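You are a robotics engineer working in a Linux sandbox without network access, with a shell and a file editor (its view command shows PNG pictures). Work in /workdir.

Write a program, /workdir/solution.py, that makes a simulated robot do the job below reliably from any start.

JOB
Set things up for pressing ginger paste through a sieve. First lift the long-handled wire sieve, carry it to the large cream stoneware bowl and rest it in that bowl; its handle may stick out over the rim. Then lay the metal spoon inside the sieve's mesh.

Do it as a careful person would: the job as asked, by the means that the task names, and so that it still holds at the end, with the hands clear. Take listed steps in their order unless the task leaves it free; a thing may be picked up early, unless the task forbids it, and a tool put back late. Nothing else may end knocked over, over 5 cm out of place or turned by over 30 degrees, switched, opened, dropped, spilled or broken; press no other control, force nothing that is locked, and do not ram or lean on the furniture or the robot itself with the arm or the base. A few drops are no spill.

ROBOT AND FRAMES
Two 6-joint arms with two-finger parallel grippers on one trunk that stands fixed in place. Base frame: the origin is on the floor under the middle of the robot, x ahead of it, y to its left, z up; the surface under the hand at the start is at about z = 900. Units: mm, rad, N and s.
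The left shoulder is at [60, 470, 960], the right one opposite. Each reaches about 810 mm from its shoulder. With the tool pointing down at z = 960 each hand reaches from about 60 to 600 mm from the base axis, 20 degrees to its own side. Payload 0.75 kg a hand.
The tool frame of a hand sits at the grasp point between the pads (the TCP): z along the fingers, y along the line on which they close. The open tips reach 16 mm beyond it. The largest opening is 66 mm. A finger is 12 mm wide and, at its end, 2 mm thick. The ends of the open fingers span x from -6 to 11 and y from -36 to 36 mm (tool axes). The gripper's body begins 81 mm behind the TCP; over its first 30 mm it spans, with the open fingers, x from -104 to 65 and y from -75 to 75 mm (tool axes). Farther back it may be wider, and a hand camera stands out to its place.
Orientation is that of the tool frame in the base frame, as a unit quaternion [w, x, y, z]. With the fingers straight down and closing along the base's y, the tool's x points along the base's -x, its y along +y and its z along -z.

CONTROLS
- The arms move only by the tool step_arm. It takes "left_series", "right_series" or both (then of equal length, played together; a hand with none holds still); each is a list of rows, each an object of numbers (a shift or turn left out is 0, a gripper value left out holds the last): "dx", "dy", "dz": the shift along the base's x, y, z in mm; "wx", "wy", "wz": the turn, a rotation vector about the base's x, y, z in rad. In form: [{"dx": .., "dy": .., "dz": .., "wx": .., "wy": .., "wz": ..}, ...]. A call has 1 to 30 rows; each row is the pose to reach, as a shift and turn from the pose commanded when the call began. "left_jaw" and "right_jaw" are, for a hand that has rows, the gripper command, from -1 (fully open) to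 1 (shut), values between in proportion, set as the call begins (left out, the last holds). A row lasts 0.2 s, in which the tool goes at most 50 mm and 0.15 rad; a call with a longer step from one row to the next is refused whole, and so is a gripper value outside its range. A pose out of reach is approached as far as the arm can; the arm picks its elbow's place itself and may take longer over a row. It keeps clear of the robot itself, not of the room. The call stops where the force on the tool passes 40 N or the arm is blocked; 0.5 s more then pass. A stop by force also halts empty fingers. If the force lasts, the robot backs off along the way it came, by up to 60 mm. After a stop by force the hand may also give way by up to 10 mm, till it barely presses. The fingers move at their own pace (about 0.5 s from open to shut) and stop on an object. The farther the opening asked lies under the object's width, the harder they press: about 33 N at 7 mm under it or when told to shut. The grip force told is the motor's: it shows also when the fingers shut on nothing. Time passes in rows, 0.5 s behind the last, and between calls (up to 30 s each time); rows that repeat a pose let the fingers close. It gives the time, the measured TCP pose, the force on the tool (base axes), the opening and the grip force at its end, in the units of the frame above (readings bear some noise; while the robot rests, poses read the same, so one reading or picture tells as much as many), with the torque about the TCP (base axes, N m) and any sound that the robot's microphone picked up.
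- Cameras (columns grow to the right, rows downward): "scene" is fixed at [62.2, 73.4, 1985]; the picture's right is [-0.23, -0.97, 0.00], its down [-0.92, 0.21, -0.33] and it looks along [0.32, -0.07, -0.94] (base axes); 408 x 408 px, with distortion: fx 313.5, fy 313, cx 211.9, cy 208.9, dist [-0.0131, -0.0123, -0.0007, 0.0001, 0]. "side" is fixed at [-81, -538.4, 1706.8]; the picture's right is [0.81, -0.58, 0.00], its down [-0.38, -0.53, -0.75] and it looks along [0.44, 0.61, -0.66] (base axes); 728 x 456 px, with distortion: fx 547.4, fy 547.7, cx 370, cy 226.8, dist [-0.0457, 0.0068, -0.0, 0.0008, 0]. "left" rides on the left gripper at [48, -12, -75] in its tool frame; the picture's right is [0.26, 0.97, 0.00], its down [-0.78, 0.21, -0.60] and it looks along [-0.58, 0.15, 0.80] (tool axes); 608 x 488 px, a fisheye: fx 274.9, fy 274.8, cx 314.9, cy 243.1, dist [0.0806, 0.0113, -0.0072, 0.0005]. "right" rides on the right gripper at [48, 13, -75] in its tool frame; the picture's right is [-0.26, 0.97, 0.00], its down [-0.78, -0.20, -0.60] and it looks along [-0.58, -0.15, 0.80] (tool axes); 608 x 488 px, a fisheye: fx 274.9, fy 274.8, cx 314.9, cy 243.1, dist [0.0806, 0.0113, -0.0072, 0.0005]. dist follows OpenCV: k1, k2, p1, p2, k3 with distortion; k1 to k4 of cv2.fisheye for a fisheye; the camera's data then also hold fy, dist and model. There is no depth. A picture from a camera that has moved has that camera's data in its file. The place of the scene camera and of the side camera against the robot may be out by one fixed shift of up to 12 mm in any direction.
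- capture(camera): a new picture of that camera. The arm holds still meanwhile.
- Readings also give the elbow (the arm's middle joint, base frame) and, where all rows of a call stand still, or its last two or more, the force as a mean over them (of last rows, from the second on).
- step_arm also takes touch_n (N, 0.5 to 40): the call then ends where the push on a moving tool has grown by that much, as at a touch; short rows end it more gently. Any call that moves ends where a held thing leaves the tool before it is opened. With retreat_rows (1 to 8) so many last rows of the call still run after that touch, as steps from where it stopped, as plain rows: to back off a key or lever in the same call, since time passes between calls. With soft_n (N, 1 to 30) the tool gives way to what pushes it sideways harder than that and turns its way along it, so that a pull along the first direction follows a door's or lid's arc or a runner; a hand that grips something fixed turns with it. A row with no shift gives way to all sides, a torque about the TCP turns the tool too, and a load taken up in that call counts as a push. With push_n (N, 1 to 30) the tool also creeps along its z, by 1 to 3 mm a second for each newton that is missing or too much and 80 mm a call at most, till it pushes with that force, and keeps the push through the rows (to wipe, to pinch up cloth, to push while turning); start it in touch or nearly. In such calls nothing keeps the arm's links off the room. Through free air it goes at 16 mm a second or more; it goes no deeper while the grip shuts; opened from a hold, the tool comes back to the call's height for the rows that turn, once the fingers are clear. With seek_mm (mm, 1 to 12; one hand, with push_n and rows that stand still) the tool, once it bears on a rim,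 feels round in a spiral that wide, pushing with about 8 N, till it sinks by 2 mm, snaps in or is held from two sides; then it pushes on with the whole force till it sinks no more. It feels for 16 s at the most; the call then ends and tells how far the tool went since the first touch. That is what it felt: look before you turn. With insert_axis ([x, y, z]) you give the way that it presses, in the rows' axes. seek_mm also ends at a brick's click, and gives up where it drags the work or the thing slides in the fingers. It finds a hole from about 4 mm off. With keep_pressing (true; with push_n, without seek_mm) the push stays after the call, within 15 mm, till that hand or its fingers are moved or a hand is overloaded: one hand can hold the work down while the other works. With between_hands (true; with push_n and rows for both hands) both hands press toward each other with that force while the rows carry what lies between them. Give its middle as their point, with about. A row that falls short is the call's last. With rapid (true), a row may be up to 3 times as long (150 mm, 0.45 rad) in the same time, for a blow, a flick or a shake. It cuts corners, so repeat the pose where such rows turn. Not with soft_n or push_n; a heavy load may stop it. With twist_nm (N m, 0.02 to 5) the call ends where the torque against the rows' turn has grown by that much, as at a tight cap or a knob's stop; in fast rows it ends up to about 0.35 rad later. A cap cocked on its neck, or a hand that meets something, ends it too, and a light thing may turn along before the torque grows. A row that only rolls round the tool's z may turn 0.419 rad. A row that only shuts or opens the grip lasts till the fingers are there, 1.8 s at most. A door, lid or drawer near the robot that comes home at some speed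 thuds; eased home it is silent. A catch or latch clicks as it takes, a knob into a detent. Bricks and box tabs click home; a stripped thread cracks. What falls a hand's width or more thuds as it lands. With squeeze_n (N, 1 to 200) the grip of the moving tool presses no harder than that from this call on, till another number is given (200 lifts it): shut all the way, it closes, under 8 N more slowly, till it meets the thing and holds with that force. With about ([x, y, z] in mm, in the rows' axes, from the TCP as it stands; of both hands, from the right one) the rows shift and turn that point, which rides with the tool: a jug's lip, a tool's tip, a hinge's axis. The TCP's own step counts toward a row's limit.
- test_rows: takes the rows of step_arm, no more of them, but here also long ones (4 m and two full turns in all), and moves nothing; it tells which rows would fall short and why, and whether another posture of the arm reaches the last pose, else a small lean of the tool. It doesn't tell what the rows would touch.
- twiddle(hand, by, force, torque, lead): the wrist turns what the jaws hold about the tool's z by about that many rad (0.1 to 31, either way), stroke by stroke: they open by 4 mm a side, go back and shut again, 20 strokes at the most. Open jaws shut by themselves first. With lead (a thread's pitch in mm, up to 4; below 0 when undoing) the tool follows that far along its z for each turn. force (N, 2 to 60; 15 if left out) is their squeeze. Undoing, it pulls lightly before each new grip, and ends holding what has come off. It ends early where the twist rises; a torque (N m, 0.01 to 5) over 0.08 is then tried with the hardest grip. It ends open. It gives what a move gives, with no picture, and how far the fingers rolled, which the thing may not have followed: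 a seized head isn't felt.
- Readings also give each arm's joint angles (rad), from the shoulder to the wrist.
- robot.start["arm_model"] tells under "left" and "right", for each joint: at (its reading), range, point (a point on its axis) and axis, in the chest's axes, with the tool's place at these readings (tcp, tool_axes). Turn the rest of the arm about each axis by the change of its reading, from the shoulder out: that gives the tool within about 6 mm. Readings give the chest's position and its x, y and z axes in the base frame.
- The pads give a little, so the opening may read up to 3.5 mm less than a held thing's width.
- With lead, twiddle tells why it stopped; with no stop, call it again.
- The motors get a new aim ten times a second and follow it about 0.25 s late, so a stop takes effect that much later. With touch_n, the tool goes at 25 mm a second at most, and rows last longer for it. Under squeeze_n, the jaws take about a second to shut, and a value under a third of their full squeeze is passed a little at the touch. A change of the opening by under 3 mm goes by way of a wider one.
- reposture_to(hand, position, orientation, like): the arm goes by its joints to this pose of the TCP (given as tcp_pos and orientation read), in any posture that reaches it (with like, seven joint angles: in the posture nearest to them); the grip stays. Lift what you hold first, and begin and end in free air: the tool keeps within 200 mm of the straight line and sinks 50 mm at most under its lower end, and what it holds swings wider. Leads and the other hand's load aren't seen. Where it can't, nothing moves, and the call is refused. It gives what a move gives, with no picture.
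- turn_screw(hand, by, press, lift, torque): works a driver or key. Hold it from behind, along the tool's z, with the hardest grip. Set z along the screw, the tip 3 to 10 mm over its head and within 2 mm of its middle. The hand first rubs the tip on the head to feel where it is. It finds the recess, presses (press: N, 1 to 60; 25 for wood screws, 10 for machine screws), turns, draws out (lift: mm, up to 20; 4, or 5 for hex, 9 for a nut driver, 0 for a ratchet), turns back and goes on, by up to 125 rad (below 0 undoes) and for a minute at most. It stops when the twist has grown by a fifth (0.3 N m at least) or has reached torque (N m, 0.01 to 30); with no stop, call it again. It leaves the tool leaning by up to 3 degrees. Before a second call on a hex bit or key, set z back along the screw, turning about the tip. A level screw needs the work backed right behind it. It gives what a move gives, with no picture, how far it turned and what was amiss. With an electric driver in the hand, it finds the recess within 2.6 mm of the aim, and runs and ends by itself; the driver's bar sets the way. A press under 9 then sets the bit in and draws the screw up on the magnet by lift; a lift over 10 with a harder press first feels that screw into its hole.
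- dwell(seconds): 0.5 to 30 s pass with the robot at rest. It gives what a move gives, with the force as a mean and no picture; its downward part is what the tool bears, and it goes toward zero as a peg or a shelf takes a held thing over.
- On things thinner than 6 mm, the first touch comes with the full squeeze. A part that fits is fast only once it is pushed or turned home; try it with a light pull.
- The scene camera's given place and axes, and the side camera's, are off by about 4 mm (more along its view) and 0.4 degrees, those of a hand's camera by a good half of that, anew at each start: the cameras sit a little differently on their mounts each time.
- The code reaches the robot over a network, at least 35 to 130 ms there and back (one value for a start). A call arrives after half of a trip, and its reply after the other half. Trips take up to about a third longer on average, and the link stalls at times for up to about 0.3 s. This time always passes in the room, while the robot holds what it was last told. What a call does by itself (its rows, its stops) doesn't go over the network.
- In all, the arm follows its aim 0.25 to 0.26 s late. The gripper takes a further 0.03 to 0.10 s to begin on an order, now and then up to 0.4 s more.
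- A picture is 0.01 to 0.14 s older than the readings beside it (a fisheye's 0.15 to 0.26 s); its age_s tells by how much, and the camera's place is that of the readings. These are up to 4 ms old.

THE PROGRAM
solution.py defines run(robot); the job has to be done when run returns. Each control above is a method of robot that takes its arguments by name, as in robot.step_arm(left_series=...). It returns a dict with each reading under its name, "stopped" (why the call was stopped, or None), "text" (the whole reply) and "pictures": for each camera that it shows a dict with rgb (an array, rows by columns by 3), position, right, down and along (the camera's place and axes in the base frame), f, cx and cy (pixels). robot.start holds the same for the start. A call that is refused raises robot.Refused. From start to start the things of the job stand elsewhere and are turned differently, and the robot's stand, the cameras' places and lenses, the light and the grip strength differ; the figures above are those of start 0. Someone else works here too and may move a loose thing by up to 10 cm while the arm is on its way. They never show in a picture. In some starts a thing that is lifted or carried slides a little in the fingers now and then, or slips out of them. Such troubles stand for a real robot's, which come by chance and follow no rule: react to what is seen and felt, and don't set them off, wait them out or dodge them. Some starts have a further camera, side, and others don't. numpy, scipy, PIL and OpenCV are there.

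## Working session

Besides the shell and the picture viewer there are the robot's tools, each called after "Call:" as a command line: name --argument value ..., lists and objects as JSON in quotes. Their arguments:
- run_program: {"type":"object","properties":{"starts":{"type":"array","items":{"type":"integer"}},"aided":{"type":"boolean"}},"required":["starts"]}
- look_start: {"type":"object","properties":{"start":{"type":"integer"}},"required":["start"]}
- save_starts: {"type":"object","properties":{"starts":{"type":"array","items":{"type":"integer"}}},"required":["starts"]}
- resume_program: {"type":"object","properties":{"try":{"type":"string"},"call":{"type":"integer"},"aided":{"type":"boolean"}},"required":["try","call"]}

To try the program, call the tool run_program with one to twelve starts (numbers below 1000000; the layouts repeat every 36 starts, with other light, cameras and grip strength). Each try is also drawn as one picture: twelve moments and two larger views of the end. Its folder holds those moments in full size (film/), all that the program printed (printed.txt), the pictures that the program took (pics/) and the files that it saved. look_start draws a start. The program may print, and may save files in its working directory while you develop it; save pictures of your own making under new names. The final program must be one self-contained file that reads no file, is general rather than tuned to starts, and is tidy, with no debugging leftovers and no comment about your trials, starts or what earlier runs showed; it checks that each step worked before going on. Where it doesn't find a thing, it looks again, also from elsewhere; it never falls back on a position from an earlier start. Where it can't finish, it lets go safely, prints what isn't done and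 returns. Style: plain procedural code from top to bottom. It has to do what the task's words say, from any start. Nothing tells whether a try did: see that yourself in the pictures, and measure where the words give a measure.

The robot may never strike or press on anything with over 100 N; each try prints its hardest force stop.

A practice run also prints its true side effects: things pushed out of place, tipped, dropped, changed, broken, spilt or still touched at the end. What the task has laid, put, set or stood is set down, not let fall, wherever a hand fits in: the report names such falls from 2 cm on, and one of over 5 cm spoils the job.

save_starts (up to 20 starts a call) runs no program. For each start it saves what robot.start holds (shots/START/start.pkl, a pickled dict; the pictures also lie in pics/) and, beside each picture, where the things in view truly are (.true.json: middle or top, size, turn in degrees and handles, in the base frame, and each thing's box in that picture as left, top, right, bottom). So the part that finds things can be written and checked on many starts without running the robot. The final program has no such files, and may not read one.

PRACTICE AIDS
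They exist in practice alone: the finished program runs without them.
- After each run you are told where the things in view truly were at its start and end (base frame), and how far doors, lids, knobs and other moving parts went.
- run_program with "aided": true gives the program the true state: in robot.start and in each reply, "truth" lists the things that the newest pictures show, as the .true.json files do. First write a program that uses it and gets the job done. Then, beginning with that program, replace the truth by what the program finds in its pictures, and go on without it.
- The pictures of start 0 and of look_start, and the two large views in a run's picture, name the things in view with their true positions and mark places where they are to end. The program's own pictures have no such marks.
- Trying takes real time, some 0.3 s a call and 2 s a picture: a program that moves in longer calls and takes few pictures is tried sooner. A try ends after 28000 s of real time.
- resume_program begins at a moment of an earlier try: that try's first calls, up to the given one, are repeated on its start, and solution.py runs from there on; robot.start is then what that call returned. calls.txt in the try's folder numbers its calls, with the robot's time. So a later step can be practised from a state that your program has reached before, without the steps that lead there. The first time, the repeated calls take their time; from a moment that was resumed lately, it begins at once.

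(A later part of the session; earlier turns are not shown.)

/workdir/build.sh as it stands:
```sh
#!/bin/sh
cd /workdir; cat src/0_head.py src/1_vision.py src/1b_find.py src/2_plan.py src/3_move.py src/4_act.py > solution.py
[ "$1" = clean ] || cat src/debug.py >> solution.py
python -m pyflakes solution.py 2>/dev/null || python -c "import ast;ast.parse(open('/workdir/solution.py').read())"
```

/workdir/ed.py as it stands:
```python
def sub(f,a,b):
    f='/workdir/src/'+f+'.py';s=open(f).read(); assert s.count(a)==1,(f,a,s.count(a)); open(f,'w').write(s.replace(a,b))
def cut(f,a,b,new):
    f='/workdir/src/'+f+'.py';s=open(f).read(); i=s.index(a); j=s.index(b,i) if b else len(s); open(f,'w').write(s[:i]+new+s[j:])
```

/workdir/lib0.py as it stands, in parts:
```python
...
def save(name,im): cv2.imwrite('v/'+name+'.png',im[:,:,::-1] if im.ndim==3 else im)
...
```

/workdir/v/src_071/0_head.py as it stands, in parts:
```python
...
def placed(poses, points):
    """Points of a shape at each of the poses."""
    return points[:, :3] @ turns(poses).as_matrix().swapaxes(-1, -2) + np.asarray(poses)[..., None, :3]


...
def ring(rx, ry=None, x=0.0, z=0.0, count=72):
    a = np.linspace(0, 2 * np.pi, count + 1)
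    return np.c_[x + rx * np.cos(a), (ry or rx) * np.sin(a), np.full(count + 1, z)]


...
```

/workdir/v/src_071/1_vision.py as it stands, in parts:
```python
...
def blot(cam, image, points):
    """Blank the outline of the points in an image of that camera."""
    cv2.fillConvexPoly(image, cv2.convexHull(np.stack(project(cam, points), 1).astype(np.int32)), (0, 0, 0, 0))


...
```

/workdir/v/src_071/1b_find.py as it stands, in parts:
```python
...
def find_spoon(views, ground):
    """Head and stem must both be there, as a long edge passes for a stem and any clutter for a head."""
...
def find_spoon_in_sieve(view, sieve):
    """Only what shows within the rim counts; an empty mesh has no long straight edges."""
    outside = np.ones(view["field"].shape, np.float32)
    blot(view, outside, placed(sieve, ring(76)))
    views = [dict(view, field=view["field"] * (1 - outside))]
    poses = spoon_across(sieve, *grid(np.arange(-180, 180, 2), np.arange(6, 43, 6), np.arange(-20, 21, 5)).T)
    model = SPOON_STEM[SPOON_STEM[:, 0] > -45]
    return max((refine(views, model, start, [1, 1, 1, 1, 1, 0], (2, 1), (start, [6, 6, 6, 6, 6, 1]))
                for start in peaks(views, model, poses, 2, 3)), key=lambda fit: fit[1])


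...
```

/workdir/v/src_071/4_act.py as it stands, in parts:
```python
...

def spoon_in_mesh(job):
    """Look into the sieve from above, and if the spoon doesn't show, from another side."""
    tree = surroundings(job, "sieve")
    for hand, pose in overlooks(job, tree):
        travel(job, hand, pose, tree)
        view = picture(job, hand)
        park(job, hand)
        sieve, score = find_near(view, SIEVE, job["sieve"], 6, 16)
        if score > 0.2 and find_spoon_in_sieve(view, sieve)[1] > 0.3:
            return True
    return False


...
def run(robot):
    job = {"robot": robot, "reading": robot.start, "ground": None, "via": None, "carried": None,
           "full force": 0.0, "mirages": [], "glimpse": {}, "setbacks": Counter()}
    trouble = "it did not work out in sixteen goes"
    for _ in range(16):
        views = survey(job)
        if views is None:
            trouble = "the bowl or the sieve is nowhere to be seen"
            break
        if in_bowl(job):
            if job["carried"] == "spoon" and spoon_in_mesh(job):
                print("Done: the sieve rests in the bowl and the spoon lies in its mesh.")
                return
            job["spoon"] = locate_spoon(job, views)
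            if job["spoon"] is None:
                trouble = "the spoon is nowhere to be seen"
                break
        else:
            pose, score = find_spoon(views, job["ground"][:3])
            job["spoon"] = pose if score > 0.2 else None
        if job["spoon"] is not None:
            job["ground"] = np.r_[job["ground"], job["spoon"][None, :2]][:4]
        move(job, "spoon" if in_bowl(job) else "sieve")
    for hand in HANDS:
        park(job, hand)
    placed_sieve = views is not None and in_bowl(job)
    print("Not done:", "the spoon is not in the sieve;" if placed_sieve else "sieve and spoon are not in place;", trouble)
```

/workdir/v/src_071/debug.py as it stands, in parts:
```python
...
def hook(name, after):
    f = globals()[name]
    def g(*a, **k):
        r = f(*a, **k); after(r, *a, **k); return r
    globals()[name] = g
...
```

```bash
cd /workdir && cat src/2_plan.py; cat src/0_head.py; cat src/debug.py
```

```text
# Planning

BOWL_WALL = np.vstack([ring(r, z=z) for r, z in ((128, 0), (121, 0), (121, -25), (113, -50), (101, -75), (83, -100))])
HAND_BODY = np.r_[balls(grid([0], [-50, -25, 0, 25, 50], [103]), 29), balls(grid([-12, 12], [-30, 30], [62]), 17),
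                  balls(grid([0], [-24, 24], [32]), 13), balls(grid([-55], [-12, 12], [82]), 13),
                  balls([(-38, 0, 102)], 14), balls(grid([52, 80], [0], [108]), 28),
                  balls(grid([5], [0], [135, 157, 179, 200]), 26)]
ARM_RADII = np.array([22, 22, 22, 22, 22, 22, 24, 34, 42, 42, 38, 34, 34, 34])  # from the wrist toward the shoulder
LEANING = 45.0  # angle of the hand to the sieve at which the end of the handle bears on the hand
HANDLE_ASIDE = {"right": 180, "left": 125}  # yaw of a handle laid by that hand at which the left arm can reach past it
FINGERTIPS = balls(grid([0], [-22, 22], [-9, 8]), 7)
SIEVE_FRAME = np.r_[ring(88, count=36), grid(np.arange(100, 239, 11.5), [-11, 11], [0]), grid([-104], [-12, 12], [0])]
SIEVE_SOLID = np.r_[balls(SIEVE_FRAME[::2], 4), balls(np.r_[ring(45, z=-35, count=8), [(0, 0, -50)]], 30)]
HEAD = np.array([63, 0, 6, 0, 0, 0.0])
SPOON_SOLID = np.r_[balls(grid(np.arange(-90, 31, 20), [0], [7]), 6), balls(grid([50, 76], [0], [10]), 18)]


def arm_joints(hand, poses):
    """Wrist, elbow, the wrist's distance from the shoulder, and its bend and twist in degrees."""
    _, across, back = turns(poses).as_matrix().transpose(2, 0, 1)
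    wrist = poses[:, :3] + WRIST * back
    span = np.linalg.norm(wrist - SHOULDER[hand], axis=1, keepdims=True)
    out = (wrist - SHOULDER[hand]) / span
    up = ([0, 0, 1] - out * out[:, 2:]) / np.sqrt(1 - out[:, 2:] ** 2)
    along = np.minimum((span ** 2 + UPPER_ARM ** 2 - FOREARM ** 2) / (2 * span), UPPER_ARM)
    elbow = SHOULDER[hand] + along * out + np.sqrt(UPPER_ARM ** 2 - along ** 2) * up
    hinge = np.cross(back, wrist - elbow)
    bend = np.arctan2(np.linalg.norm(hinge, axis=1), ((elbow - wrist) * back).sum(1))
    twist = np.arctan2((np.cross(hinge, across) * back).sum(1), (hinge * across).sum(1))
    return wrist, elbow, span[:, 0], np.degrees(bend), np.degrees(twist)


def bearing(hand, poses):
    return np.degrees(np.arctan2(poses[..., 1] - SHOULDER[hand][1], poses[..., 0] - SHOULDER[hand][0]))


def reachable(hand, poses):
    _, _, span, bend, twist = arm_joints(hand, poses)
    twist = np.maximum(np.abs(twist), np.abs(wrap(poses[:, 3] - bearing(hand, poses))))
    return (span < STRETCH + 1) & (span > 280) & (bend > 17) & (bend < 121) & (twist < 160)


def overreach(hand, poses, stretch):
    """The level shift by which each wrist lies beyond that stretch of the arm."""
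    wrist = arm_joints(hand, poses)[0] - SHOULDER[hand]
    allowed = np.sqrt(np.maximum(stretch ** 2 - wrist[:, 2:] ** 2, 1))
    return wrist * [1, 1, 0] * np.maximum(1 - allowed / np.linalg.norm(wrist[:, :2], axis=1, keepdims=True), 0)


def drawn_in(hand, poses, stretch=STRETCH):
    """The poses, leant and then moved toward the shoulder where the arm is too short for them."""
    lean = np.cross(overreach(hand, poses, stretch), [0, 0, 1]) / WRIST
    lean /= np.maximum(np.linalg.norm(lean, axis=1, keepdims=True) / 0.2, 1)
    poses = posed(poses[:, :3], Rot.from_rotvec(lean) * turns(poses))
    return posed(poses[:, :3] - overreach(hand, poses, stretch), turns(poses))


def gap(tree, centres, radii):
    return (np.minimum(tree.query(centres, distance_upper_bound=80)[0], 80) - radii).min(-1)


def clearance(hand, poses, tree):
    """The least room in mm round hand and arm at each pose; far below zero if out of reach."""
    room = np.full(len(poses), -200.0)
    ok = reachable(hand, poses)
    if ok.any():
        wrist, elbow = arm_joints(hand, poses[ok])[:2]
        arm = np.concatenate([np.linspace(wrist, elbow, 11, axis=1)[:, 1:],
                              np.linspace(elbow, SHOULDER[hand], 8, axis=1)[:, 1:5]], 1)
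        body = placed(poses[ok], HAND_BODY)
        room[ok] = np.minimum(gap(tree, body, HAND_BODY[:, 3]), gap(tree, arm, ARM_RADII))
    return room


def crowding(room):
    return np.exp(np.minimum((15 - room) / 7, 20))


def between(hand, start, goal, count):
    """Poses from start to goal, swinging round the shoulder."""
    ends = np.array([start, goal], float)
    angle = bearing(hand, ends)
    polar = np.c_[angle, apart(ends, SHOULDER[hand]), ends[:, 2], wrap(ends[:, 3] - angle), ends[:, 4:]]
    a, r, z, twist, pitch, roll = np.linspace(*polar, count + 1)[1:].T
    x, y = SHOULDER[hand][0] + r * np.cos(np.radians(a)), SHOULDER[hand][1] + r * np.sin(np.radians(a))
    return drawn_in(hand, np.c_[x, y, z, a + twist, pitch, roll])


def headroom(hand, poses, tree, load):
    """Like clearance, but with the fingertips and with what they hold."""
    parts = FINGERTIPS if load is None else np.r_[FINGERTIPS, load]
    return np.minimum(clearance(hand, poses, tree), gap(tree, placed(poses, parts), parts[:, 3]))


def lookout(hand, goal, middle, tree, marks=None):
    """A roomy pose near the goal in which the camera points at the middle of a thing, with nothing hiding the marks."""
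    turn, pitch, share, back = grid(np.arange(-40, 41, 20), np.arange(-6, 49, 6), [0.3, 0.6, 0.9], [90, 120, 150, 180]).T
    aims = np.c_[goal[:3] + share[:, None] * (middle[:3] - goal[:3]), goal[3] + turn, pitch, 0 * turn]
    ideal = chain(aims, back[:, None] * [0, 0, 1, 0, 0, 0])
    poses = drawn_in(hand, ideal)
    cost = (turn / 30) ** 2 + ((pitch - min(goal[4], 30)) / 20) ** 2 + np.abs(back - 120) / np.where(back < 120, 10, 60)
    cost += ((1 - share) * apart(goal, middle) / 70) ** 2 + (apart(poses, ideal) / 15) ** 2
    cost += 12 * (turns(poses) * turns(ideal).inv()).magnitude() + crowding(headroom(hand, poses, tree, None) - 8)
    if marks is not None:
        sight_lines = np.linspace(chain(poses, EYE)[:, None, :3], marks, 20, axis=1).reshape(len(poses), -1, 3)
        cost += crowding(gap(tree, sight_lines, 18))
    return poses[cost.argmin()]


def overlooks(job, tree):
    """Two hands and poses, turned well apart, from which to look squarely into the sieve."""
    yaw, pitch, back = grid(np.arange(-120, 121, 15), np.arange(-12, 49, 6), [130, 160]).T
    aims = np.c_[np.tile(job["sieve"][:3], (len(yaw), 1)), yaw, pitch, 0 * yaw]
    poses = chain(aims, back[:, None] * [-0.2, 0, 1, 0, 0, 0])
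    eye = chain(invert(job["sieve"]), chain(poses, EYE))
    slant = apart(eye, [0, 0]) / eye[:, 2]
    cost = [crowding(headroom(hand, poses, tree, None) - 15) + stance_cost(hand, poses, tree, ()) for hand in HANDS]
    cost, found = np.array(cost) + (slant / 0.3) ** 2, []
    for _ in range(2):
        hand, best = np.unravel_index(cost.argmin(), cost.shape)
        found.append((HANDS[hand], poses[best]))
        cost[:, np.abs(yaw - yaw[best]) < 70] = np.inf
    return found


def threshold(hand, goal, tree):
    """The roomiest pose a few centimetres short of the goal."""
    poses = np.array([raised(chain(goal, [0, 0, back, 0, 0, 0]), up) for back, up in ((55, 0), (40, 15), (20, 30), (0, 45))])
    poses = drawn_in(hand, poses)
    return poses[np.minimum(clearance(hand, poses, tree), 15).argmax()]


def route(hand, start, goal, tree, load=None):
    """Corners of the roomiest way up, across and down, and the least room along it."""
    best = None
    for height in np.arange(goal[2], max(goal[2], 1190) + 1, 20):
        tops = np.array([raised(start, max(height - start[2], 0)), raised(goal, height - goal[2])])
        corners = [start, *drawn_in(hand, tops, EASY_STRETCH), *drawn_in(hand, goal[None])]
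        poses = np.vstack([between(hand, a, b, n) for a, b, n in zip(corners, corners[1:], (6, 30, 6))])
        room = headroom(hand, poses, tree, load)
        cost = crowding(room - 10).sum() + height / 15
        if best is None or cost < best[0]:
            best = cost, corners[1:], room.min()
    return best[1:]


def stance_cost(hand, poses, tree, rises=(35, 70, 110, 150)):
    """Low where the hand has room, also on its way down and up, and the arm some reach and twist to spare."""
    _, _, span, _, twist = arm_joints(hand, poses)
    room = clearance(hand, poses, tree)
    for rise in rises:
        roomy = room > 0
        if roomy.any():
            above = drawn_in(hand, raised(poses[roomy], rise), STRETCH if rise < 50 else EASY_STRETCH)
            room[roomy] = np.minimum(room[roomy], clearance(hand, above, tree))
    return crowding(room - 5) + 40 * (room < 3) + crowding(STRETCH - span + 8) / 2 + (twist / 140) ** 6


def grips_of(name):
    """Poses of a hand in the frame of the lying thing, and how much each is disliked."""
    if name == "sieve":
        handle = grid([116], [0], [-7], [180], np.arange(-5, 38, 3), [0])
        side, way, pitch = grid(np.r_[-140:-39:20, 40:141:20], [-1, 1], [-15, 0, 15, 30]).T
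        rim = np.c_[82 * np.cos(np.radians(side)), 82 * np.sin(np.radians(side)), 0 * side - 14, side + 90 * way, 0 * side]
        rim = chain(np.c_[rim, 18 * way], pitch[:, None] * [0, 0, 0, 0, 1, 0])
        droop = np.where(np.abs(side) < 50, 7, 2.5)
        return np.r_[handle, rim], np.r_[0.5 + ((handle[:, 4] - 22) / 22) ** 2, droop + (pitch / 40) ** 2]
    grips = grid([-70, -50, -30, -12, 0, 10, 20], [0], [16], [0, 180], np.r_[-8:33:8, 36:53:4], [0])
    return grips, np.minimum(((grips[:, 0] - 8) / 22) ** 2, 2 + np.abs(grips[:, 0]) / 40) + ((grips[:, 4] - 15) / 40) ** 2


def by_handle(name, grips):
    return (name == "sieve") & (grips[..., 0] > 100)


def pinching(name, grips):
    return (name == "spoon") & (np.abs(wrap(grips[..., 5])) > 25)


def carried(name, grips, width=22):
    """The grips as they are once the thing hangs in the hand: the spoon lines up, the sieve's handle leans on the hand.

    The fingers converge toward their tips, so their opening tells how deep that handle lies between them.
    """
    grips = np.array(grips, float)
    if name == "spoon" and not pinching(name, grips).any():
        grips[..., 3], grips[..., 5] = 180 * np.round(grips[..., 3] / 180), 0
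    grips[by_handle(name, grips)] = [108, 0, -11, 180, 43.5, 0] + (min(width, 23) - 22) * np.array([0, 0, 5.5, 0, 3, 0])
    return grips


def rests_of(job, name, grip):
    """Poses in which the thing, carried in that grip, lies at its goal, and how much each is disliked."""
    if name == "sieve":
        yaw, pitch = grid(np.arange(-180, 180, 5), np.arange(13, 38, 3)).T
        rests = chain(np.c_[np.tile(job["bowl"][:3], (len(yaw), 1)), yaw, 0 * yaw, 0 * yaw], [16, 0, -27, 0, 0, 0])
        rests[:, 4] = pitch
        drop = job["bowl"][2] + 15 - chain(rests, grip)[:, 2]  # what the mesh has yet to go when the fingers meet the rim
        return rests, (drop / 14) ** 2 + 1000 * (drop > 40)
    side, slope, roll = grid(np.arange(-180, 180, 10), [12, 20, 28], [-36, -18, 0, 18, 36]).T
    rests = spoon_across(job["sieve"], side, slope, 0)  # far round from the handle the rim is low, and the stem slides out
    rests[:, 5] = roll
    room = gap(cKDTree(placed(job["bowl"], BOWL_WALL)), placed(rests, SPOON_SOLID), SPOON_SOLID[:, 3])
    return rests, ((slope - 25) / 14) ** 2 + (side / 115) ** 4 + (roll / 28) ** 2 + crowding(room + 16)


def on_counter(name, x, y, yaw):
    z, pitch = (80, -6.3) if name == "sieve" else (0, 0)
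    return np.stack(np.broadcast_arrays(x, y, COUNTER + z, yaw, pitch, 0), -1).astype(float)


def surroundings(job, *names):
    """A search tree of the clutter, the bowl and the named things."""
    shapes = {"sieve": SIEVE_FRAME, "spoon": SPOON_SOLID}
    parts = [placed(job[name], shapes[name]) for name in names if job[name] is not None]
    return cKDTree(np.vstack([job["clutter"], placed(job["bowl"], BOWL_WALL), *parts]))


def obstacles(job, name):
    return surroundings(job, "sieve") if name == "spoon" else surroundings(job)


def pair_costs(hand, things, grips, tree):
    """The stance cost of each grip (columns) on each pose of a thing (rows)."""
    poses = chain(np.repeat(things, len(grips), 0), np.tile(grips, (len(things), 1)))
    return stance_cost(hand, poses, tree).reshape(len(things), len(grips))


def on_ground(job, spoons):
    """Whether a spoon in these poses keeps well behind the counter's front edge."""
    return placed(spoons, SPOON_SOLID)[..., 0].min(1) > job["ground"][:, 0].min() - 40


def spare_places(job, name, count):
    """Random clear poses on the counter, among the places where the things first stood."""
    x, y = (RNG.dirichlet([0.6] * len(job["ground"]), count) @ job["ground"]).T
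    places = on_counter(name, x, y, RNG.uniform(-180, 180, count))
    solid = SIEVE_SOLID if name == "sieve" else SPOON_SOLID
    clear = gap(surroundings(job, "spoon" if name == "sieve" else "sieve"), placed(places, solid), solid[:, 3]) > 22
    return places[clear & ((name == "sieve") | on_ground(job, places))]


def load_of(name, grip):
    """The held thing as balls in the hand's frame; the sieve may hang a little lower than it should."""
    solid, sags = (SIEVE_SOLID, (0, 9)) if name == "sieve" else (SPOON_SOLID, (0,))
    poses = [invert(carried(name, grip) + [0, 0, 0, 0, sag, 0]) for sag in sags]
    return np.vstack([np.c_[placed(pose, solid), solid[:, 3]] for pose in poses])


def set_down_pose(name, grip, place):
    """The pose of the hand as it lets go of the thing at that place; the sieve tips over unless its handle is kept up."""
    if name == "sieve":
        place = np.r_[place[:2], COUNTER + 80, place[3], 1, 0]
    return chain(place, np.r_[grip[:3], carried(name, grip)[3], grip[4:]])


def passage_cost(job, name, hand, grip, place, tree):
    """Low if there is a roomy way for the held thing from where it lies to the place."""
    height = 90 if by_handle(name, grip) else 35
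    start, end = raised(chain(job[name], grip), height), raised(set_down_pose(name, grip, place), height)
    return crowding(route(hand, start, end, tree, load_of(name, grip))[1] + 6)


def plan_pinch(job, hand, tree):
    """A way to pull in a spoon too far off to straddle: the hand lies on its side and pinches the wall of the head."""
    head = chain(job["spoon"], HEAD)
    turn, pitch, spin, short = grid(range(-20, 21, 5), range(36, 55, 2), [-90, 90], range(25, 56, 5)).T
    ahead, zero = bearing(hand, head), 0 * turn
    lower_tips = chain([*head[:2], COUNTER + 2, ahead, 0, 0], np.c_[-short, zero, zero, turn, pitch, zero])
    poses = chain(lower_tips, np.c_[zero + 11, zero, zero + 16, spin, zero, zero])
    cost = stance_cost(hand, poses, tree) + (pitch / 54) ** 8 + short / 8 + (turn / 20) ** 2
    cost += 1000 * (abs(wrap(head[3] - ahead)) < 35)  # the stem lies where the hand would
    start = poses[cost.argmin()]
    grip = chain(invert(job["spoon"]), start)
    pull, aside, swing = grid(range(80, 181, 20), range(-60, 61, 20), range(-45, 46, 15)).T
    ends, load = chain([*start[:3], ahead, 0, 0], np.c_[-pull, aside, np.zeros((len(pull), 4))]), load_of("spoon", grip)
    ends[:, 3:] = start[3:] + swing[:, None] * [1, 0, 0]
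    room = headroom(hand, np.vstack([between(hand, start, end, 6) for end in ends]), tree, load).reshape(-1, 6).min(1)
    places, (grips, dislike) = chain(ends, invert(grip)), grips_of("spoon")
    total = crowding(room - 10) + stance_cost(hand, ends, tree) + (aside / 60) ** 2 + (swing / 45) ** 2
    total += (pair_costs(hand, places, grips, tree) + dislike).min(1) + 1000 * ~on_ground(job, places)
    return cost.min() + total.min() + 7 + job["setbacks"][hand, "spoon"], hand, grip, places[total.argmin()]


def plan_move(job, name):
    """The best way on: cost, hand, its pose on the lying thing, and where to regrip (None: straight to the goal)."""
    tree = obstacles(job, name)
    grips, dislike = grips_of(name)
    rests, rest_cost = rests_of(job, name, carried(name, grips[0]))
    skews = grid([0], [0], [0], np.arange(-40, 41, 10), [0], [-14, 0, 14]) if name == "spoon" else np.zeros((1, 6))
    tried = grips[:, None] + skews
    final = by_handle(name, grips) if name == "sieve" else grips[:, 0] > -25  # by rim or tail, a thing is only shifted
    hemmed_in = (name == "sieve") * crowding(gap(cKDTree(job["clutter"]), placed(job["sieve"], SIEVE_FRAME), 0))
    pick, picked, finish, options = {}, {}, {}, []
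    for hand in HANDS:
        cost = pair_costs(hand, job[name][None], tried.reshape(-1, 6), tree).reshape(len(grips), -1)
        cost += (skews[:, 3] / 24) ** 2 + (skews[:, 5] / 16) ** 2
        pick[hand] = cost.min(1) + dislike + job["setbacks"][hand, name] * (1.5 + RNG.random(len(grips)))
        picked[hand] = tried[np.arange(len(grips)), cost.argmin(1)]
        finish[hand] = np.full(len(grips), np.inf)
        finish[hand][final] = (pair_costs(hand, rests, carried(name, grips[final]), tree) + rest_cost[:, None]).min(0)
        total = pick[hand] + finish[hand] + hemmed_in
        options.append((total.min(), hand, picked[hand][total.argmin()], None))
    places = spare_places(job, name, 6000)[:1200]
    if min(option[0] for option in options) > 5 and len(places):
        onward = np.full(len(places), np.inf)
        for hand in HANDS:
            good = np.argsort(finish[hand] + dislike)[:40]
            cost = pair_costs(hand, places, grips[good], tree) + (finish[hand] + dislike)[good]
            onward = np.minimum(onward, cost.min(1))
        onward += (name == "sieve") * (wrap(places[:, 3] - job[name][3]) / 120) ** 2
        places, onward = places[np.argsort(onward)[:300]], np.sort(onward)[:300]
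        for hand in HANDS:
            good = np.argsort(pick[hand])[:50]
            total = pair_costs(hand, places, grips[good], tree) + pick[hand][good] + onward[:, None] + 2.5
            for best in np.argsort(total.min(1))[:20]:
                grip, place = picked[hand][good[total[best].argmin()]], places[best]
                options.append((total[best].min() + passage_cost(job, name, hand, grip, place, tree), hand, grip, place))
    if name == "spoon" and min(pick[hand].min() for hand in HANDS) > 3:
        options += [plan_pinch(job, hand, tree) for hand in HANDS]
    return min(options, key=lambda option: option[0])


def plan_rest(job, name, hand, grip):
    """The cost and the pose of the best way to lay the held thing at its goal."""
    rests, rest_cost = rests_of(job, name, grip)
    cost = stance_cost(hand, chain(rests, grip), obstacles(job, name)) + rest_cost
    if name == "sieve":
        cost += (wrap(rests[:, 3] - HANDLE_ASIDE[hand]) / 25) ** 2
    return cost.min(), rests[cost.argmin()]
"""Rest the wire sieve in the stoneware bowl, then lay the spoon in its mesh.

A pose is [x, y, z, yaw, pitch, roll] in mm and degrees; a positive pitch lifts the +x end.
The frame of a hand sits at the TCP, with z back along the fingers and its camera on the -x side.
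"""
from collections import Counter

import cv2
import numpy as np
from scipy.spatial import cKDTree
from scipy.spatial.transform import Rotation as Rot

COUNTER = 900.0
HANDS = ("right", "left")
SHOULDER = {"right": np.array([60.0, -470.0, 960.0]), "left": np.array([60.0, 470.0, 960.0])}
UPPER_ARM, FOREARM, WRIST = 305.9, 299.9, 199.7
# From shoulder to wrist; beyond the easy stretch, joint friction can pass for a push.
EASY_STRETCH, STRETCH = 572.0, 586.0
PARK = {"right": np.array([300, -470, 1260, 25, 28, 0.0]), "left": np.array([300, 470, 1260, -35, 28, 0.0])}
EYE = np.array([-48, 0, 75, 0, 0, 0.0])
TARGET = {"sieve": "bowl", "spoon": "sieve"}
TOOL_DOWN = Rot.from_quat([0, 1, 0, 0])
RNG = np.random.default_rng(0)


# Poses and shapes

def turns(poses):
    return Rot.from_euler("ZYX", np.asarray(poses, float)[..., 3:] * [1, -1, 1], degrees=True)


def posed(place, turn):
    return np.concatenate([place, turn.as_euler("ZYX", degrees=True) * [1, -1, 1]], -1)


def chain(outer, inner):
    """The pose inner, given in the frame outer, in the frame that outer is given in."""
    outer, inner = np.asarray(outer, float), np.asarray(inner, float)
    return posed(outer[..., :3] + turns(outer).apply(inner[..., :3]), turns(outer) * turns(inner))


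def invert(pose):
    back = turns(pose).inv()
    return posed(-back.apply(np.asarray(pose, float)[..., :3]), back)


def placed(poses, points):
    """Points of a shape at each of the poses."""
    return points[:, :3] @ turns(poses).as_matrix().swapaxes(-1, -2) + np.asarray(poses)[..., None, :3]


def wrap(degrees):
    return (degrees + 180) % 360 - 180


def apart(a, b):
    return np.linalg.norm(np.asarray(a)[..., :2] - np.asarray(b)[..., :2], axis=-1)


def raised(pose, mm):
    return pose + np.array([0, 0, mm, 0, 0, 0])


def grid(*ranges):
    return np.stack(np.meshgrid(*ranges, indexing="ij"), -1).reshape(-1, len(ranges)).astype(float)


def ring(rx, ry=None, x=0.0, z=0.0, count=72):
    a = np.linspace(0, 2 * np.pi, count + 1)
    return np.c_[x + rx * np.cos(a), (ry or rx) * np.sin(a), np.full(count + 1, z)]


def balls(points, radius):
    return np.c_[points, np.full(len(points), radius)]


np.set_printoptions(suppress=True, precision=0, linewidth=200)
import io, time as _time
TR = {}
CAMS = ('scene', 'side')
BOTH = False
DROP = None
LOG = []
def log(*a):
    b = io.StringIO(); print(*a, file=b); LOG.append(' '.join(b.getvalue().split()).replace('[ ', '[').replace('. ', ' ').replace('.]', ']'))
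    open('log.txt', 'w').write('\n'.join(LOG) + '\n')
def truth(n):
    k = {'bowl': 'stoneware mixing bowl'}.get(n, n); t = TR.get(k)
    if t is None: return np.zeros(6) * np.nan
    if n == 'bowl': return np.r_[t['centre'][:2], 1025, 0, 0, 0]
    m = np.array(t['centre']); v = np.array(t['handles'][0]) - m
    if n == 'sieve':
        from scipy.optimize import least_squares
        def res(a):
            R = turns(np.r_[0, 0, 0, a]); tilt = np.degrees(np.arccos(R.apply([0, 0, 1])[2]))
            return np.r_[R.apply([108, 0, 15]) - v, tilt - t['tilt'], wrap(a[0] - t['yaw']), 0.02 * a[2]]
        a = min((least_squares(res, [t['yaw'], 1, r0]) for r0 in (-10, 10)), key=lambda s: s.cost).x
        return chain(chain(np.r_[m + v, a], [0, 0, 0, 0, -6.3, 0]), [-172, 0, 0, 0, 0, 0])
    return np.r_[m - [0, 0, 9], t['yaw'], np.degrees(np.arctan2(-v[2], np.hypot(v[0], v[1]))) - 2, t['tilt']]
def hook(name, after):
    f = globals()[name]
    def g(*a, **k):
        r = f(*a, **k); after(r, *a, **k); return r
    globals()[name] = g
def state(job, h):
    r = job['reading']; return 't%.0f %s %s w%.1f g%.0f F%s' % (r['t'], h[0], hand_pose(job, h), r[h + '_grip_width'], r[h + '_grasp_force'], np.array(r[h + '_force']))
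def on_play(r, job, h, poses, **k):
    if not r: log('  STOP', state(job, h), 'goal', poses[-1], str(job['reading']['stopped'])[16:75])
    for l in job['reading']['text'].split('\n'):
        if 'sound' in l or 'heard' in l: log('  SOUND', l)
hook('play', on_play)
def on_settle(r, job, h, goal, *a, **k):
    e = hand_pose(job, h) - goal
    if np.linalg.norm(e[:3]) > 5: log('  short', wrap(e), 'of', goal)
hook('settle', on_settle)
hook('touch_down', lambda r, job, h, goal, *a: log('  touch', r, state(job, h), 'dz %.0f' % (hand_pose(job, h) - goal)[2]))
hook('sink', lambda r, job, h, z: job.get('via') is not None and abs(job['via'][4]) + abs(job['via'][5]) > 8 and log('  sunk', r, state(job, h)))
hook('bear_down', lambda r, job, h, **k: k.get(h + '_jaw') == 1 and log('  shut', state(job, h)))
hook('lookout', lambda r, h, g, m, t, l=None: log('  lookout', r, 'room %.0f' % headroom(h, r[None], t, None)[0]))
_travel = travel
def travel(job, h, goal, tree, load=None):
    r = route(h, hand_pose(job, h), goal, tree, load)
    if r[1] < 8: log('  route room %.0f top %.0f' % (r[1], r[0][0][2]))
    return _travel(job, h, goal, tree, load)
hook('plan_move', lambda r, job, n: flush() or log('PLAN', n, 'cost %.1f' % r[0], r[1], r[2], 'via', r[3]))
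hook('plan_rest', lambda r, job, n, h, g: log(' rest cost %.1f' % r[0], r[1], 'hand', chain(r[1], g)))
LAST = {}
def on_near(r, *a):
    if LAST.get('view') is not a[0] or r[1] > LAST['near'][1]: LAST.update(near=r, view=a[0], model=a[1])
hook('find_near', on_near)
def on_sight(r, job, h, n, *a, **k):
    p, s = LAST['near']
    if n == 'sieve' and r is not None and not in_bowl(job): p = np.r_[r[:4], p[4:]]
    log('  sight', n, '%.2f' % s, p, 'err', wrap(p - truth(n)), 'pic', LAST['pic'])
    np.savez('fit%d.npz' % LAST['pic'], pose=p, model=LAST['model'], cam=h, truth=truth(n), name=n, guess=job[n], bowl=job['bowl'], width=job['reading'][h + '_grip_width'], hand=hand_pose(job, h))
hook('sight', on_sight)
for _n, _k in (('find_bowl', 'bowl'), ('find_sieve', 'sieve'), ('find_sieve_in_bowl', 'sieve'), ('find_spoon', 'spoon')):
    hook(_n, lambda r, *a, n=_n, k=_k: LAST.setdefault('s', []).append('%s %.2f %s' % (n[5:], r[1], wrap(r[0] - truth(k))[[0, 1, 3, 4]] if r[1] > .2 else '')))
hook('find_spoon_in_sieve', lambda r, *a: log('  in mesh %.2f' % r[1], 'sieve %.2f' % LAST['near'][1], 'pic', LAST['pic']))
hook('find_clutter', lambda r, v, n, *a: LAST.setdefault('s', []).append('%s %.1f%s' % (n[:3], r[1], r[0][:2])))
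def flush(*a, **k):
    if LAST.get('s'): log('SURVEY', ' | '.join(LAST.pop('s')))
hook('survey', flush)
hook('follow_bowl', lambda r, job, n: log('  follow', r, ' | '.join(LAST.pop('s', [])), 'held', wrap(chain(invert(truth(n)), hand_pose(job, LAST['h']))), 'pic', LAST['pic']))
hook('inspect_goal', lambda r, job, h, n, g: (LAST.update(h=h), log('  marks', ' | '.join(LAST.pop('s', [])))))
hook('seek', lambda r, job, f, v, least: least < 0.3 and flush())
def peek(job, h, what):
    job['robot'].capture(camera=h); log('  ' + what, 'in hand', wrap(chain(invert(truth('sieve')), hand_pose(job, h))), 'sieve', truth('sieve')[2:], state(job, h))
hook('set_jaws', lambda r, job, h, w, **k: w == 0 and 'squeeze' not in k and job['reading'][h + '_grip_width'] > 1 and peek(job, h, 'sq%d' % k.get('squeeze', 200)))
hook('set_jaws', lambda r, job, h, w, **k: k.get('squeeze') == 12 and log('  light', state(job, h)))
hook('slide', lambda r, job, h, g, **k: (job['robot'].capture(camera='scene'), log('  slid', r, state(job, h), 'spoon', truth('spoon'))))
hook('let_go', lambda r, job, h, n, g: log('  let go', state(job, h)))
hook('lay_in', lambda r, job, h, n, g: log('  lay_in' if n == 'sieve' else '  laid', r, state(job, h)))
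hook('pick_up', lambda r, job, h, n, *a: log('  pick_up', r, state(job, h)))
def both(job, what):
    tree = surroundings(job, "sieve"); log('  BOTH', what)
    for hand, pose in overlooks(job, tree):
        travel(job, hand, pose, tree); view = picture(job, hand); park(job, hand)
        find_spoon_in_sieve(view, find_near(view, SIEVE, job["sieve"], 6, 16)[0])
if BOTH:
    hook('locate_spoon', lambda r, job, v: LAST.get('both') or LAST.update(both=1) or both(job, 'empty'))
    hook('spoon_in_mesh', lambda r, job: r and both(job, 'full'))
_carry = carry
def carry(job, h, n, grip, goal):
    if n == DROP and not LAST.get('dropped'):
        LAST['dropped'] = 1
        corners, _ = route(h, hand_pose(job, h), goal, obstacles(job, n), load_of(n, grip))
        share = np.random.default_rng().choice([0, 0, 0.3, 0.6])
        glide(job, h, corners[0])
        if share: glide(job, h, between(h, corners[0], corners[1], 10)[int(share * 10)])
        set_jaws(job, h, 50, rows=2); set_jaws(job, h, 0); job['robot'].capture(camera='scene')
        log('DROPPED', share, state(job, h), truth(n))
        return False
    return _carry(job, h, n, grip, goal)
class Spy:
    def __init__(s, r): s.r, s.start, s.Refused, s.n = r, dict(r.start, pictures=dict.fromkeys(CAMS)), r.Refused, 0
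    def capture(s, **k):
        r = s.r.capture(**k); s.n += 1; LAST['pic'] = s.n
        for t in r.get('truth', []): TR[t['name']] = t
        return r
    def step_arm(s, **k): s.n += 1; return s.r.step_arm(**k)
_run = run
def run(robot):
    try: _run(Spy(robot))
    finally: log('END sieve', truth('sieve'), 'spoon', truth('spoon'), 'bowl', truth('bowl')[:2])
```

```bash
cd /workdir && grep -h -A3 "BOTH empty" runs/*/log.txt | grep "in mesh" | awk '{print $3}' | sort | tr '\n' ' '; echo; cat > e_tmp.py <<'E'
from ed import *
sub('1b_find','''    """Only what shows within the rim counts; an empty mesh has no long straight edges."""
    outside = np.ones(view["field"].shape, np.float32)
    blot(view, outside, placed(sieve, ring(76)))
    views = [dict(view, field=view["field"] * (1 - outside))]
''','''    """Only what shows within the rim and well off the fingers counts; an empty mesh has no long straight edges."""
    outside = np.ones(view["field"].shape, np.float32)
    blot(view, outside, placed(sieve, ring(76)))
    off_fingers = cv2.erode(view["field"][..., 3], np.ones((13, 13)))[..., None]
    views = [dict(view, field=view["field"] * (1 - outside) * off_fingers)]
''')
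sub('4_act','''def spoon_in_mesh(job):
    """Look into the sieve from above, and if the spoon doesn't show, from another side."""
    tree''','''def spoon_in_mesh(job, views):
    """Unless the spoon plainly lies on the counter, look into the sieve from above, and if need be from another side."""
    if find_spoon(views, job["ground"][:3])[1] > 0.55:
        return False
    tree''')
sub('4_act','job["carried"] == "spoon" and spoon_in_mesh(job):','job["carried"] == "spoon" and spoon_in_mesh(job, views):')
sub('debug',"hook('spoon_in_mesh', lambda r, job: r","hook('spoon_in_mesh', lambda r, job, v: r")
E
python e_tmp.py && ./build.sh
```

```text
0.15 0.16 0.16 0.21 0.23 0.24 
```

Call:
run_program --starts '[4083]' --aided true

```text
start 4083: the program ran to its end; ended at 349 s after 164 calls; force stops 0; side effects: none; picture: runs/072_start4083/film.png
truly, at the start (base frame, mm): sieve middle [400.0, -180.0, 946.0], turned -90.0 degrees; stoneware mixing bowl middle [408.0, 153.0, 962.0], turned 91.0 degrees; spoon middle [646.0, 28.0, 909.0], turned 155.0 degrees; batter tub lid middle [473.0, -485.0, 1105.0], turned -90.0 degrees; batter tub middle [473.0, -485.0, 1003.0], turned -90.0 degrees; yellow citrus reamer middle [574.0, -287.0, 1030.0], turned -90.0 degrees; spare tub lid middle [627.0, -659.0, 1107.0], turned -90.0 degrees; juicer cup middle [566.0, -286.0, 961.0], turned -90.0 degrees; spare tub middle [627.0, -662.0, 1004.0], turned -90.0 degrees
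truly, at the end (base frame, mm): sieve middle [348.0, 88.0, 990.0], turned -132.0 degrees; stoneware mixing bowl middle [408.0, 153.0, 962.0], turned 92.0 degrees; spoon middle [359.0, 120.0, 985.0], turned 30.0 degrees; batter tub lid middle [473.0, -485.0, 1105.0], turned -90.0 degrees; batter tub middle [473.0, -485.0, 1003.0], turned -90.0 degrees; spare tub lid middle [627.0, -659.0, 1107.0], turned -90.0 degrees; yellow citrus reamer middle [574.0, -287.0, 1030.0], turned -90.0 degrees
truly, parts that move: hand soap pump slides from 0 (shut) to 12 (open) mm: -0 at the start, -0 to -0 on the way, -0 at the end; front lid clip turns from 0 (shut) to 110 (open) degrees: 0 at the start, 0 to 0 on the way, 0 at the end; left lid clip turns from 0 (shut) to 110 (open) degrees: 0 at the start, 0 to 0 on the way, 0 at the end
Done: the sieve rests in the bowl and the spoon lies in its mesh.
```

```bash
cd /workdir; cut -c1-200 runs/072_start4083/log.txt; python - <<'E'
from PIL import Image
import glob
fs=sorted(glob.glob('runs/071_start4083/film/*.png'))[5:11]
W=Image.new('RGB',(3*500,2*500))
for i,f in enumerate(fs): W.paste(Image.open(f).convert('RGB').resize((500,500)),((i%3)*500,(i//3)*500))
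W.save('v/a.png')
E
sed -n 55,136p runs/071_start4083/calls.txt | tr '\n' ';'
```

```text
SURVEY bowl 1.77 [11 -5 0 0] | sieve_in_bowl 0.25 [67 -116 68 22] | sieve 0.39 [8 -5 -0 0] | rea 2.2[589 -291] | jar 0.8[706 -206] | bot 0.5[744 -142] | tub 0.6[476 -487] | pan 1.5[722 193]
SURVEY spoon 0.65 [11 -6 -1 -0]
PLAN sieve cost 3.1 right [116 0 -7 180 25 0] via None
rest cost 6.5 [408 136 998 -130 22 0] hand [341 56 1028 50 22 -0]
lookout [342 57 1123 50 36 -0] room 38
sight bowl 0.62 [410 148 1026 1 1 -0] err [2 -5 1 1 1 -0] pic 13
marks bowl 0.79 [9 -5 0 0] | bowl 0.67 [13 -4 0 0]
lookout [399 -238 1077 90 30 0] room 38
sight sieve 0.42 [396 -121 980 -90 -5 -1] err [-4 -4 0 -0 2 -1] pic 16
sight sieve 0.42 [398 -114 980 -90 -5 -2] err [-2 3 0 -0 1 -2] pic 22
light t47 r [397 -228 958 89 31 3] w22.6 g10 F[-1 -0 3]
sq200 in hand [110 -2 -12 174 43 7] sieve [996 -89 12 3] t51 r [397 -228 1008 89 31 3] w22.1 g32 F[4 3 -7]
pick_up True t53 r [399 -226 1041 89 31 2] w22.1 g32 F[0 0 -9]
rest cost 5.7 [399 136 998 -135 22 0] hand [325 63 1029 45 22 -0]
short [-15 -33 -1 -3 10 5] of [325 63 1164 45 22 -0]
follow False bowl 0.82 [9 -2 0 0] | bowl 0.61 [12 -3 0 0] held [109 2 -8 168 45 12] pic 35
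touch True t69 r [325 62 1043 45 24 1] w22.6 g11 F[-4 -11 -1] dz 14
lay_in True t69 r [325 62 1043 45 24 1] w22.6 g11 F[-4 -11 -1]
let go t76 r [323 58 1114 42 35 6] w45.8 g0 F[9 17 6]
SURVEY bowl 1.72 [10 -4 0 0] | sieve_in_bowl 0.56 [9 -1 -1 -2] | sieve 0.17 | rea 2.2[588 -291] | jar 0.8[705 -204] | bot 0.5[740 -147] | tub 0.6[479 -489] | pan 1.6[722 193]
SURVEY spoon 0.66 [11 -6 -1 -0]
PLAN spoon cost 15.6 right [72 29 21 175 -0 52] via [512 -68 900 169 0 -0]
lookout [574 -39 997 59 42 -0] room 38
sight spoon 0.47 [641 23 897 155 2 -3] err [-5 -5 -3 -0 2 -3] pic 53
sight spoon 0.39 [602 1 898 162 0 -7] err [-4 5 -2 -0 2 -21] pic 57
short [4 6 9 0 0 1] of [531 -19 1180 -32 4 63]
SURVEY bowl 1.72 [10 -4 0 0] | sieve_in_bowl 0.55 [10 -1 -1 -2] | sieve 0.17 | rea 2.1[589 -291] | jar 0.8[702 -211] | bot 0.5[739 -145] | tub 0.6[480 -489] | pan 1.5[723 193]
SURVEY spoon 0.73 [11 -8 2 2]
PLAN spoon cost 10.4 right [10 0 16 210 48 14] via [414 -95 900 -73 0 0]
lookout [540 -46 999 34 36 -0] room 38
sight spoon 0.41 [605 -3 900 162 1 -3] err [-1 1 0 -0 3 -17] pic 66
sight spoon 0.37 [604 1 899 166 2 -7] err [-2 5 -1 4 4 -21] pic 70
touch True t174 r [596 6 919 14 49 14] w41.9 g0 F[6 6 8] dz 3
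shut t178 r [596 6 918 13 49 15] w4.9 g33 F[-0 1 8]
pick_up True t182 r [598 7 952 13 49 15] w1.3 g33 F[-3 -3 -8]
touch True t197 r [405 -92 924 107 48 14] w1.3 g33 F[-0 -1 7] dz 8
let go t204 r [406 -92 994 107 48 15] w24.2 g0 F[4 1 -5]
short [5 5 8 1 0 -1] of [362 -121 1180 115 38 1]
SURVEY bowl 1.72 [10 -4 0 0] | sieve_in_bowl 0.55 [10 -0 -0 -2] | sieve 0.18 | rea 2.1[589 -291] | jar 0.8[703 -209] | bot 0.5[744 -142] | tub 0.6[483 -488] | pan 1.5[717 194]
SURVEY spoon 0.86 [10 -4 2 2]
PLAN spoon cost 1.6 left [10 0 16 10 32 0] via None
rest cost 0.3 [367 109 985 35 -43 0] hand [381 119 990 35 -11 -0]
lookout [395 136 1111 55 -6 -0] room 38
sight sieve 0.35 [383 135 1000 -133 21 -0] err [-12 -5 5 -1 3 1] pic 102
marks bowl 0.70 [9 -3 0 0] | bowl 0.73 [12 -2 0 0]
lookout [366 -68 1016 -65 25 0] room 32
sight spoon 0.43 [384 -83 899 -75 3 -2] err [-9 5 -1 2 5 -16] pic 106
sight spoon 0.38 [396 -85 897 -74 4 -4] err [3 3 -3 3 6 -18] pic 112
sight spoon 0.34 [396 -84 898 -74 3 -1] err [3 4 -2 3 5 -15] pic 118
touch True t266 l [401 -96 922 -66 33 0] w41.9 g0 F[2 -3 11] dz 6
shut t271 l [401 -98 920 -66 34 0] w4.7 g34 F[6 -10 13]
short [1 -1 -6 0 -1 -0] of [401 -98 955 -66 34 0]
pick_up True t274 l [402 -98 949 -65 33 0] w4.7 g33 F[-8 14 -6]
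rest cost 0.4 [345 105 985 35 -43 0] hand [360 115 990 35 -11 0]
short [-1 1 7 -0 -0 -1] of [360 115 1065 35 -11 0]
follow False bowl 0.79 [8 -2 0 0] | bowl 0.74 [11 -2 0 0] held [8 19 13 18 22 -43] pic 134
touch True t300 l [361 116 995 35 -11 -0] w3.9 g33 F[8 -6 6] dz 5
laid True t301 l [361 116 995 35 -11 -0] w4.4 g5 F[6 -5 6]
let go t307 l [360 118 1066 35 -11 -0] w26.5 g0 F[-14 14 -10]
short [7 -7 -15 0 -0 2] of [338 140 1180 33 -9 -12]
SURVEY bowl 1.72 [10 -4 0 0] | sieve_in_bowl 0.55 [11 -9 -2 -2] | sieve 0.16 | rea 2.0[590 -289] | jar 0.8[702 -210] | bot 0.5[741 -144] | tub 0.6[486 -487] | pan 1.5[719 195]
short [2 -2 -5 0 -0 -1] of [398 178 1180 -91 13 9]
in mesh 0.25 sieve 0.32 pic 156
short [6 -4 -14 1 1 2] of [395 142 1180 87 -19 -9]
in mesh 0.53 sieve 0.52 pic 162
END sieve [394 142 996 -131 17 4] spoon [359 120 976 30 -52 52] bowl [408 153]
55 122.4 s step_arm;56 122.6 s capture;57 124.2 s step_arm;58 125.2 s step_arm;59 126.2 s step_arm;60 127.2 s step_arm;61 127.2 s capture;62 129.5 s step_arm;63 131.3 s step_arm;64 132.3 s step_arm;65 134.2 s step_arm;66 136.2 s step_arm;67 138.2 s step_arm;68 140.5 s step_arm;69 142.9 s step_arm;70 145.1 s step_arm;71 147.2 s step_arm;72 149.6 s step_arm;73 150.8 s step_arm;74 151.9 s step_arm;75 156.0 s step_arm;76 157.3 s step_arm;77 158.5 s step_arm;78 160.5 s step_arm;79 162.5 s step_arm;80 164.4 s step_arm;81 166.0 s step_arm;82 168.2 s step_arm;83 170.6 s step_arm;84 172.6 s step_arm;85 173.7 s step_arm;86 177.1 s step_arm;87 180.5 s step_arm;88 180.6 s capture;89 180.7 s capture;90 182.6 s capture;91 182.8 s capture;92 205.1 s step_arm;93 206.0 s step_arm;94 206.1 s capture;95 209.6 s step_arm;96 211.0 s step_arm;97 212.0 s step_arm;98 212.0 s capture;99 214.4 s step_arm;100 215.7 s step_arm;101 217.7 s step_arm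;102 219.6 s step_arm;103 220.5 s step_arm;104 221.5 s step_arm;105 222.5 s step_arm;106 223.4 s step_arm;107 224.6 s step_arm;108 225.6 s step_arm;109 227.5 s step_arm;110 229.5 s step_arm;111 232.1 s step_arm;112 234.3 s step_arm;113 236.2 s step_arm;114 237.4 s step_arm;115 241.0 s step_arm;116 244.3 s step_arm;117 244.4 s capture;118 244.5 s capture;119 245.9 s capture;120 246.1 s capture;121 263.6 s step_arm;122 264.6 s step_arm;123 265.5 s step_arm;124 265.7 s capture;125 268.2 s step_arm;126 269.4 s step_arm;127 270.4 s step_arm;128 270.4 s capture;129 272.5 s step_arm;130 273.4 s step_arm;131 275.4 s step_arm;132 277.4 s step_arm;133 279.5 s step_arm;134 281.7 s step_arm;135 283.1 s step_arm;136 284.2 s step_arm;
```

```bash
cd /workdir && ./build.sh clean && awk 'length>125{print FILENAME": "FNR}' solution.py; cp solution.py v/sol_clean_073.py; cp -r src v/src_073; diff v/sol_clean_071.py solution.py; grep -nE "truth|open\(|log\(|savez" solution.py
```

```text
359c359
<     """Only what shows within the rim counts; an empty mesh has no long straight edges."""
---
>     """Only what shows within the rim and well off the fingers counts; an empty mesh has no long straight edges."""
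362c362,363
<     views = [dict(view, field=view["field"] * (1 - outside))]
---
>     off_fingers = cv2.erode(view["field"][..., 3], np.ones((13, 13)))[..., None]
>     views = [dict(view, field=view["field"] * (1 - outside) * off_fingers)]
969,970c970,973
< def spoon_in_mesh(job):
<     """Look into the sieve from above, and if the spoon doesn't show, from another side."""
---
> def spoon_in_mesh(job, views):
>     """Unless the spoon plainly lies on the counter, look into the sieve from above, and if need be from another side."""
>     if find_spoon(views, job["ground"][:3])[1] > 0.55:
>         return False
1208c1211
<             if job["carried"] == "spoon" and spoon_in_mesh(job):
---
>             if job["carried"] == "spoon" and spoon_in_mesh(job, views):
158:    shade = np.log(cv2.medianBlur(view["rgb"], 2 * int(20 * pixels) + 1).mean(2) + 10)
```

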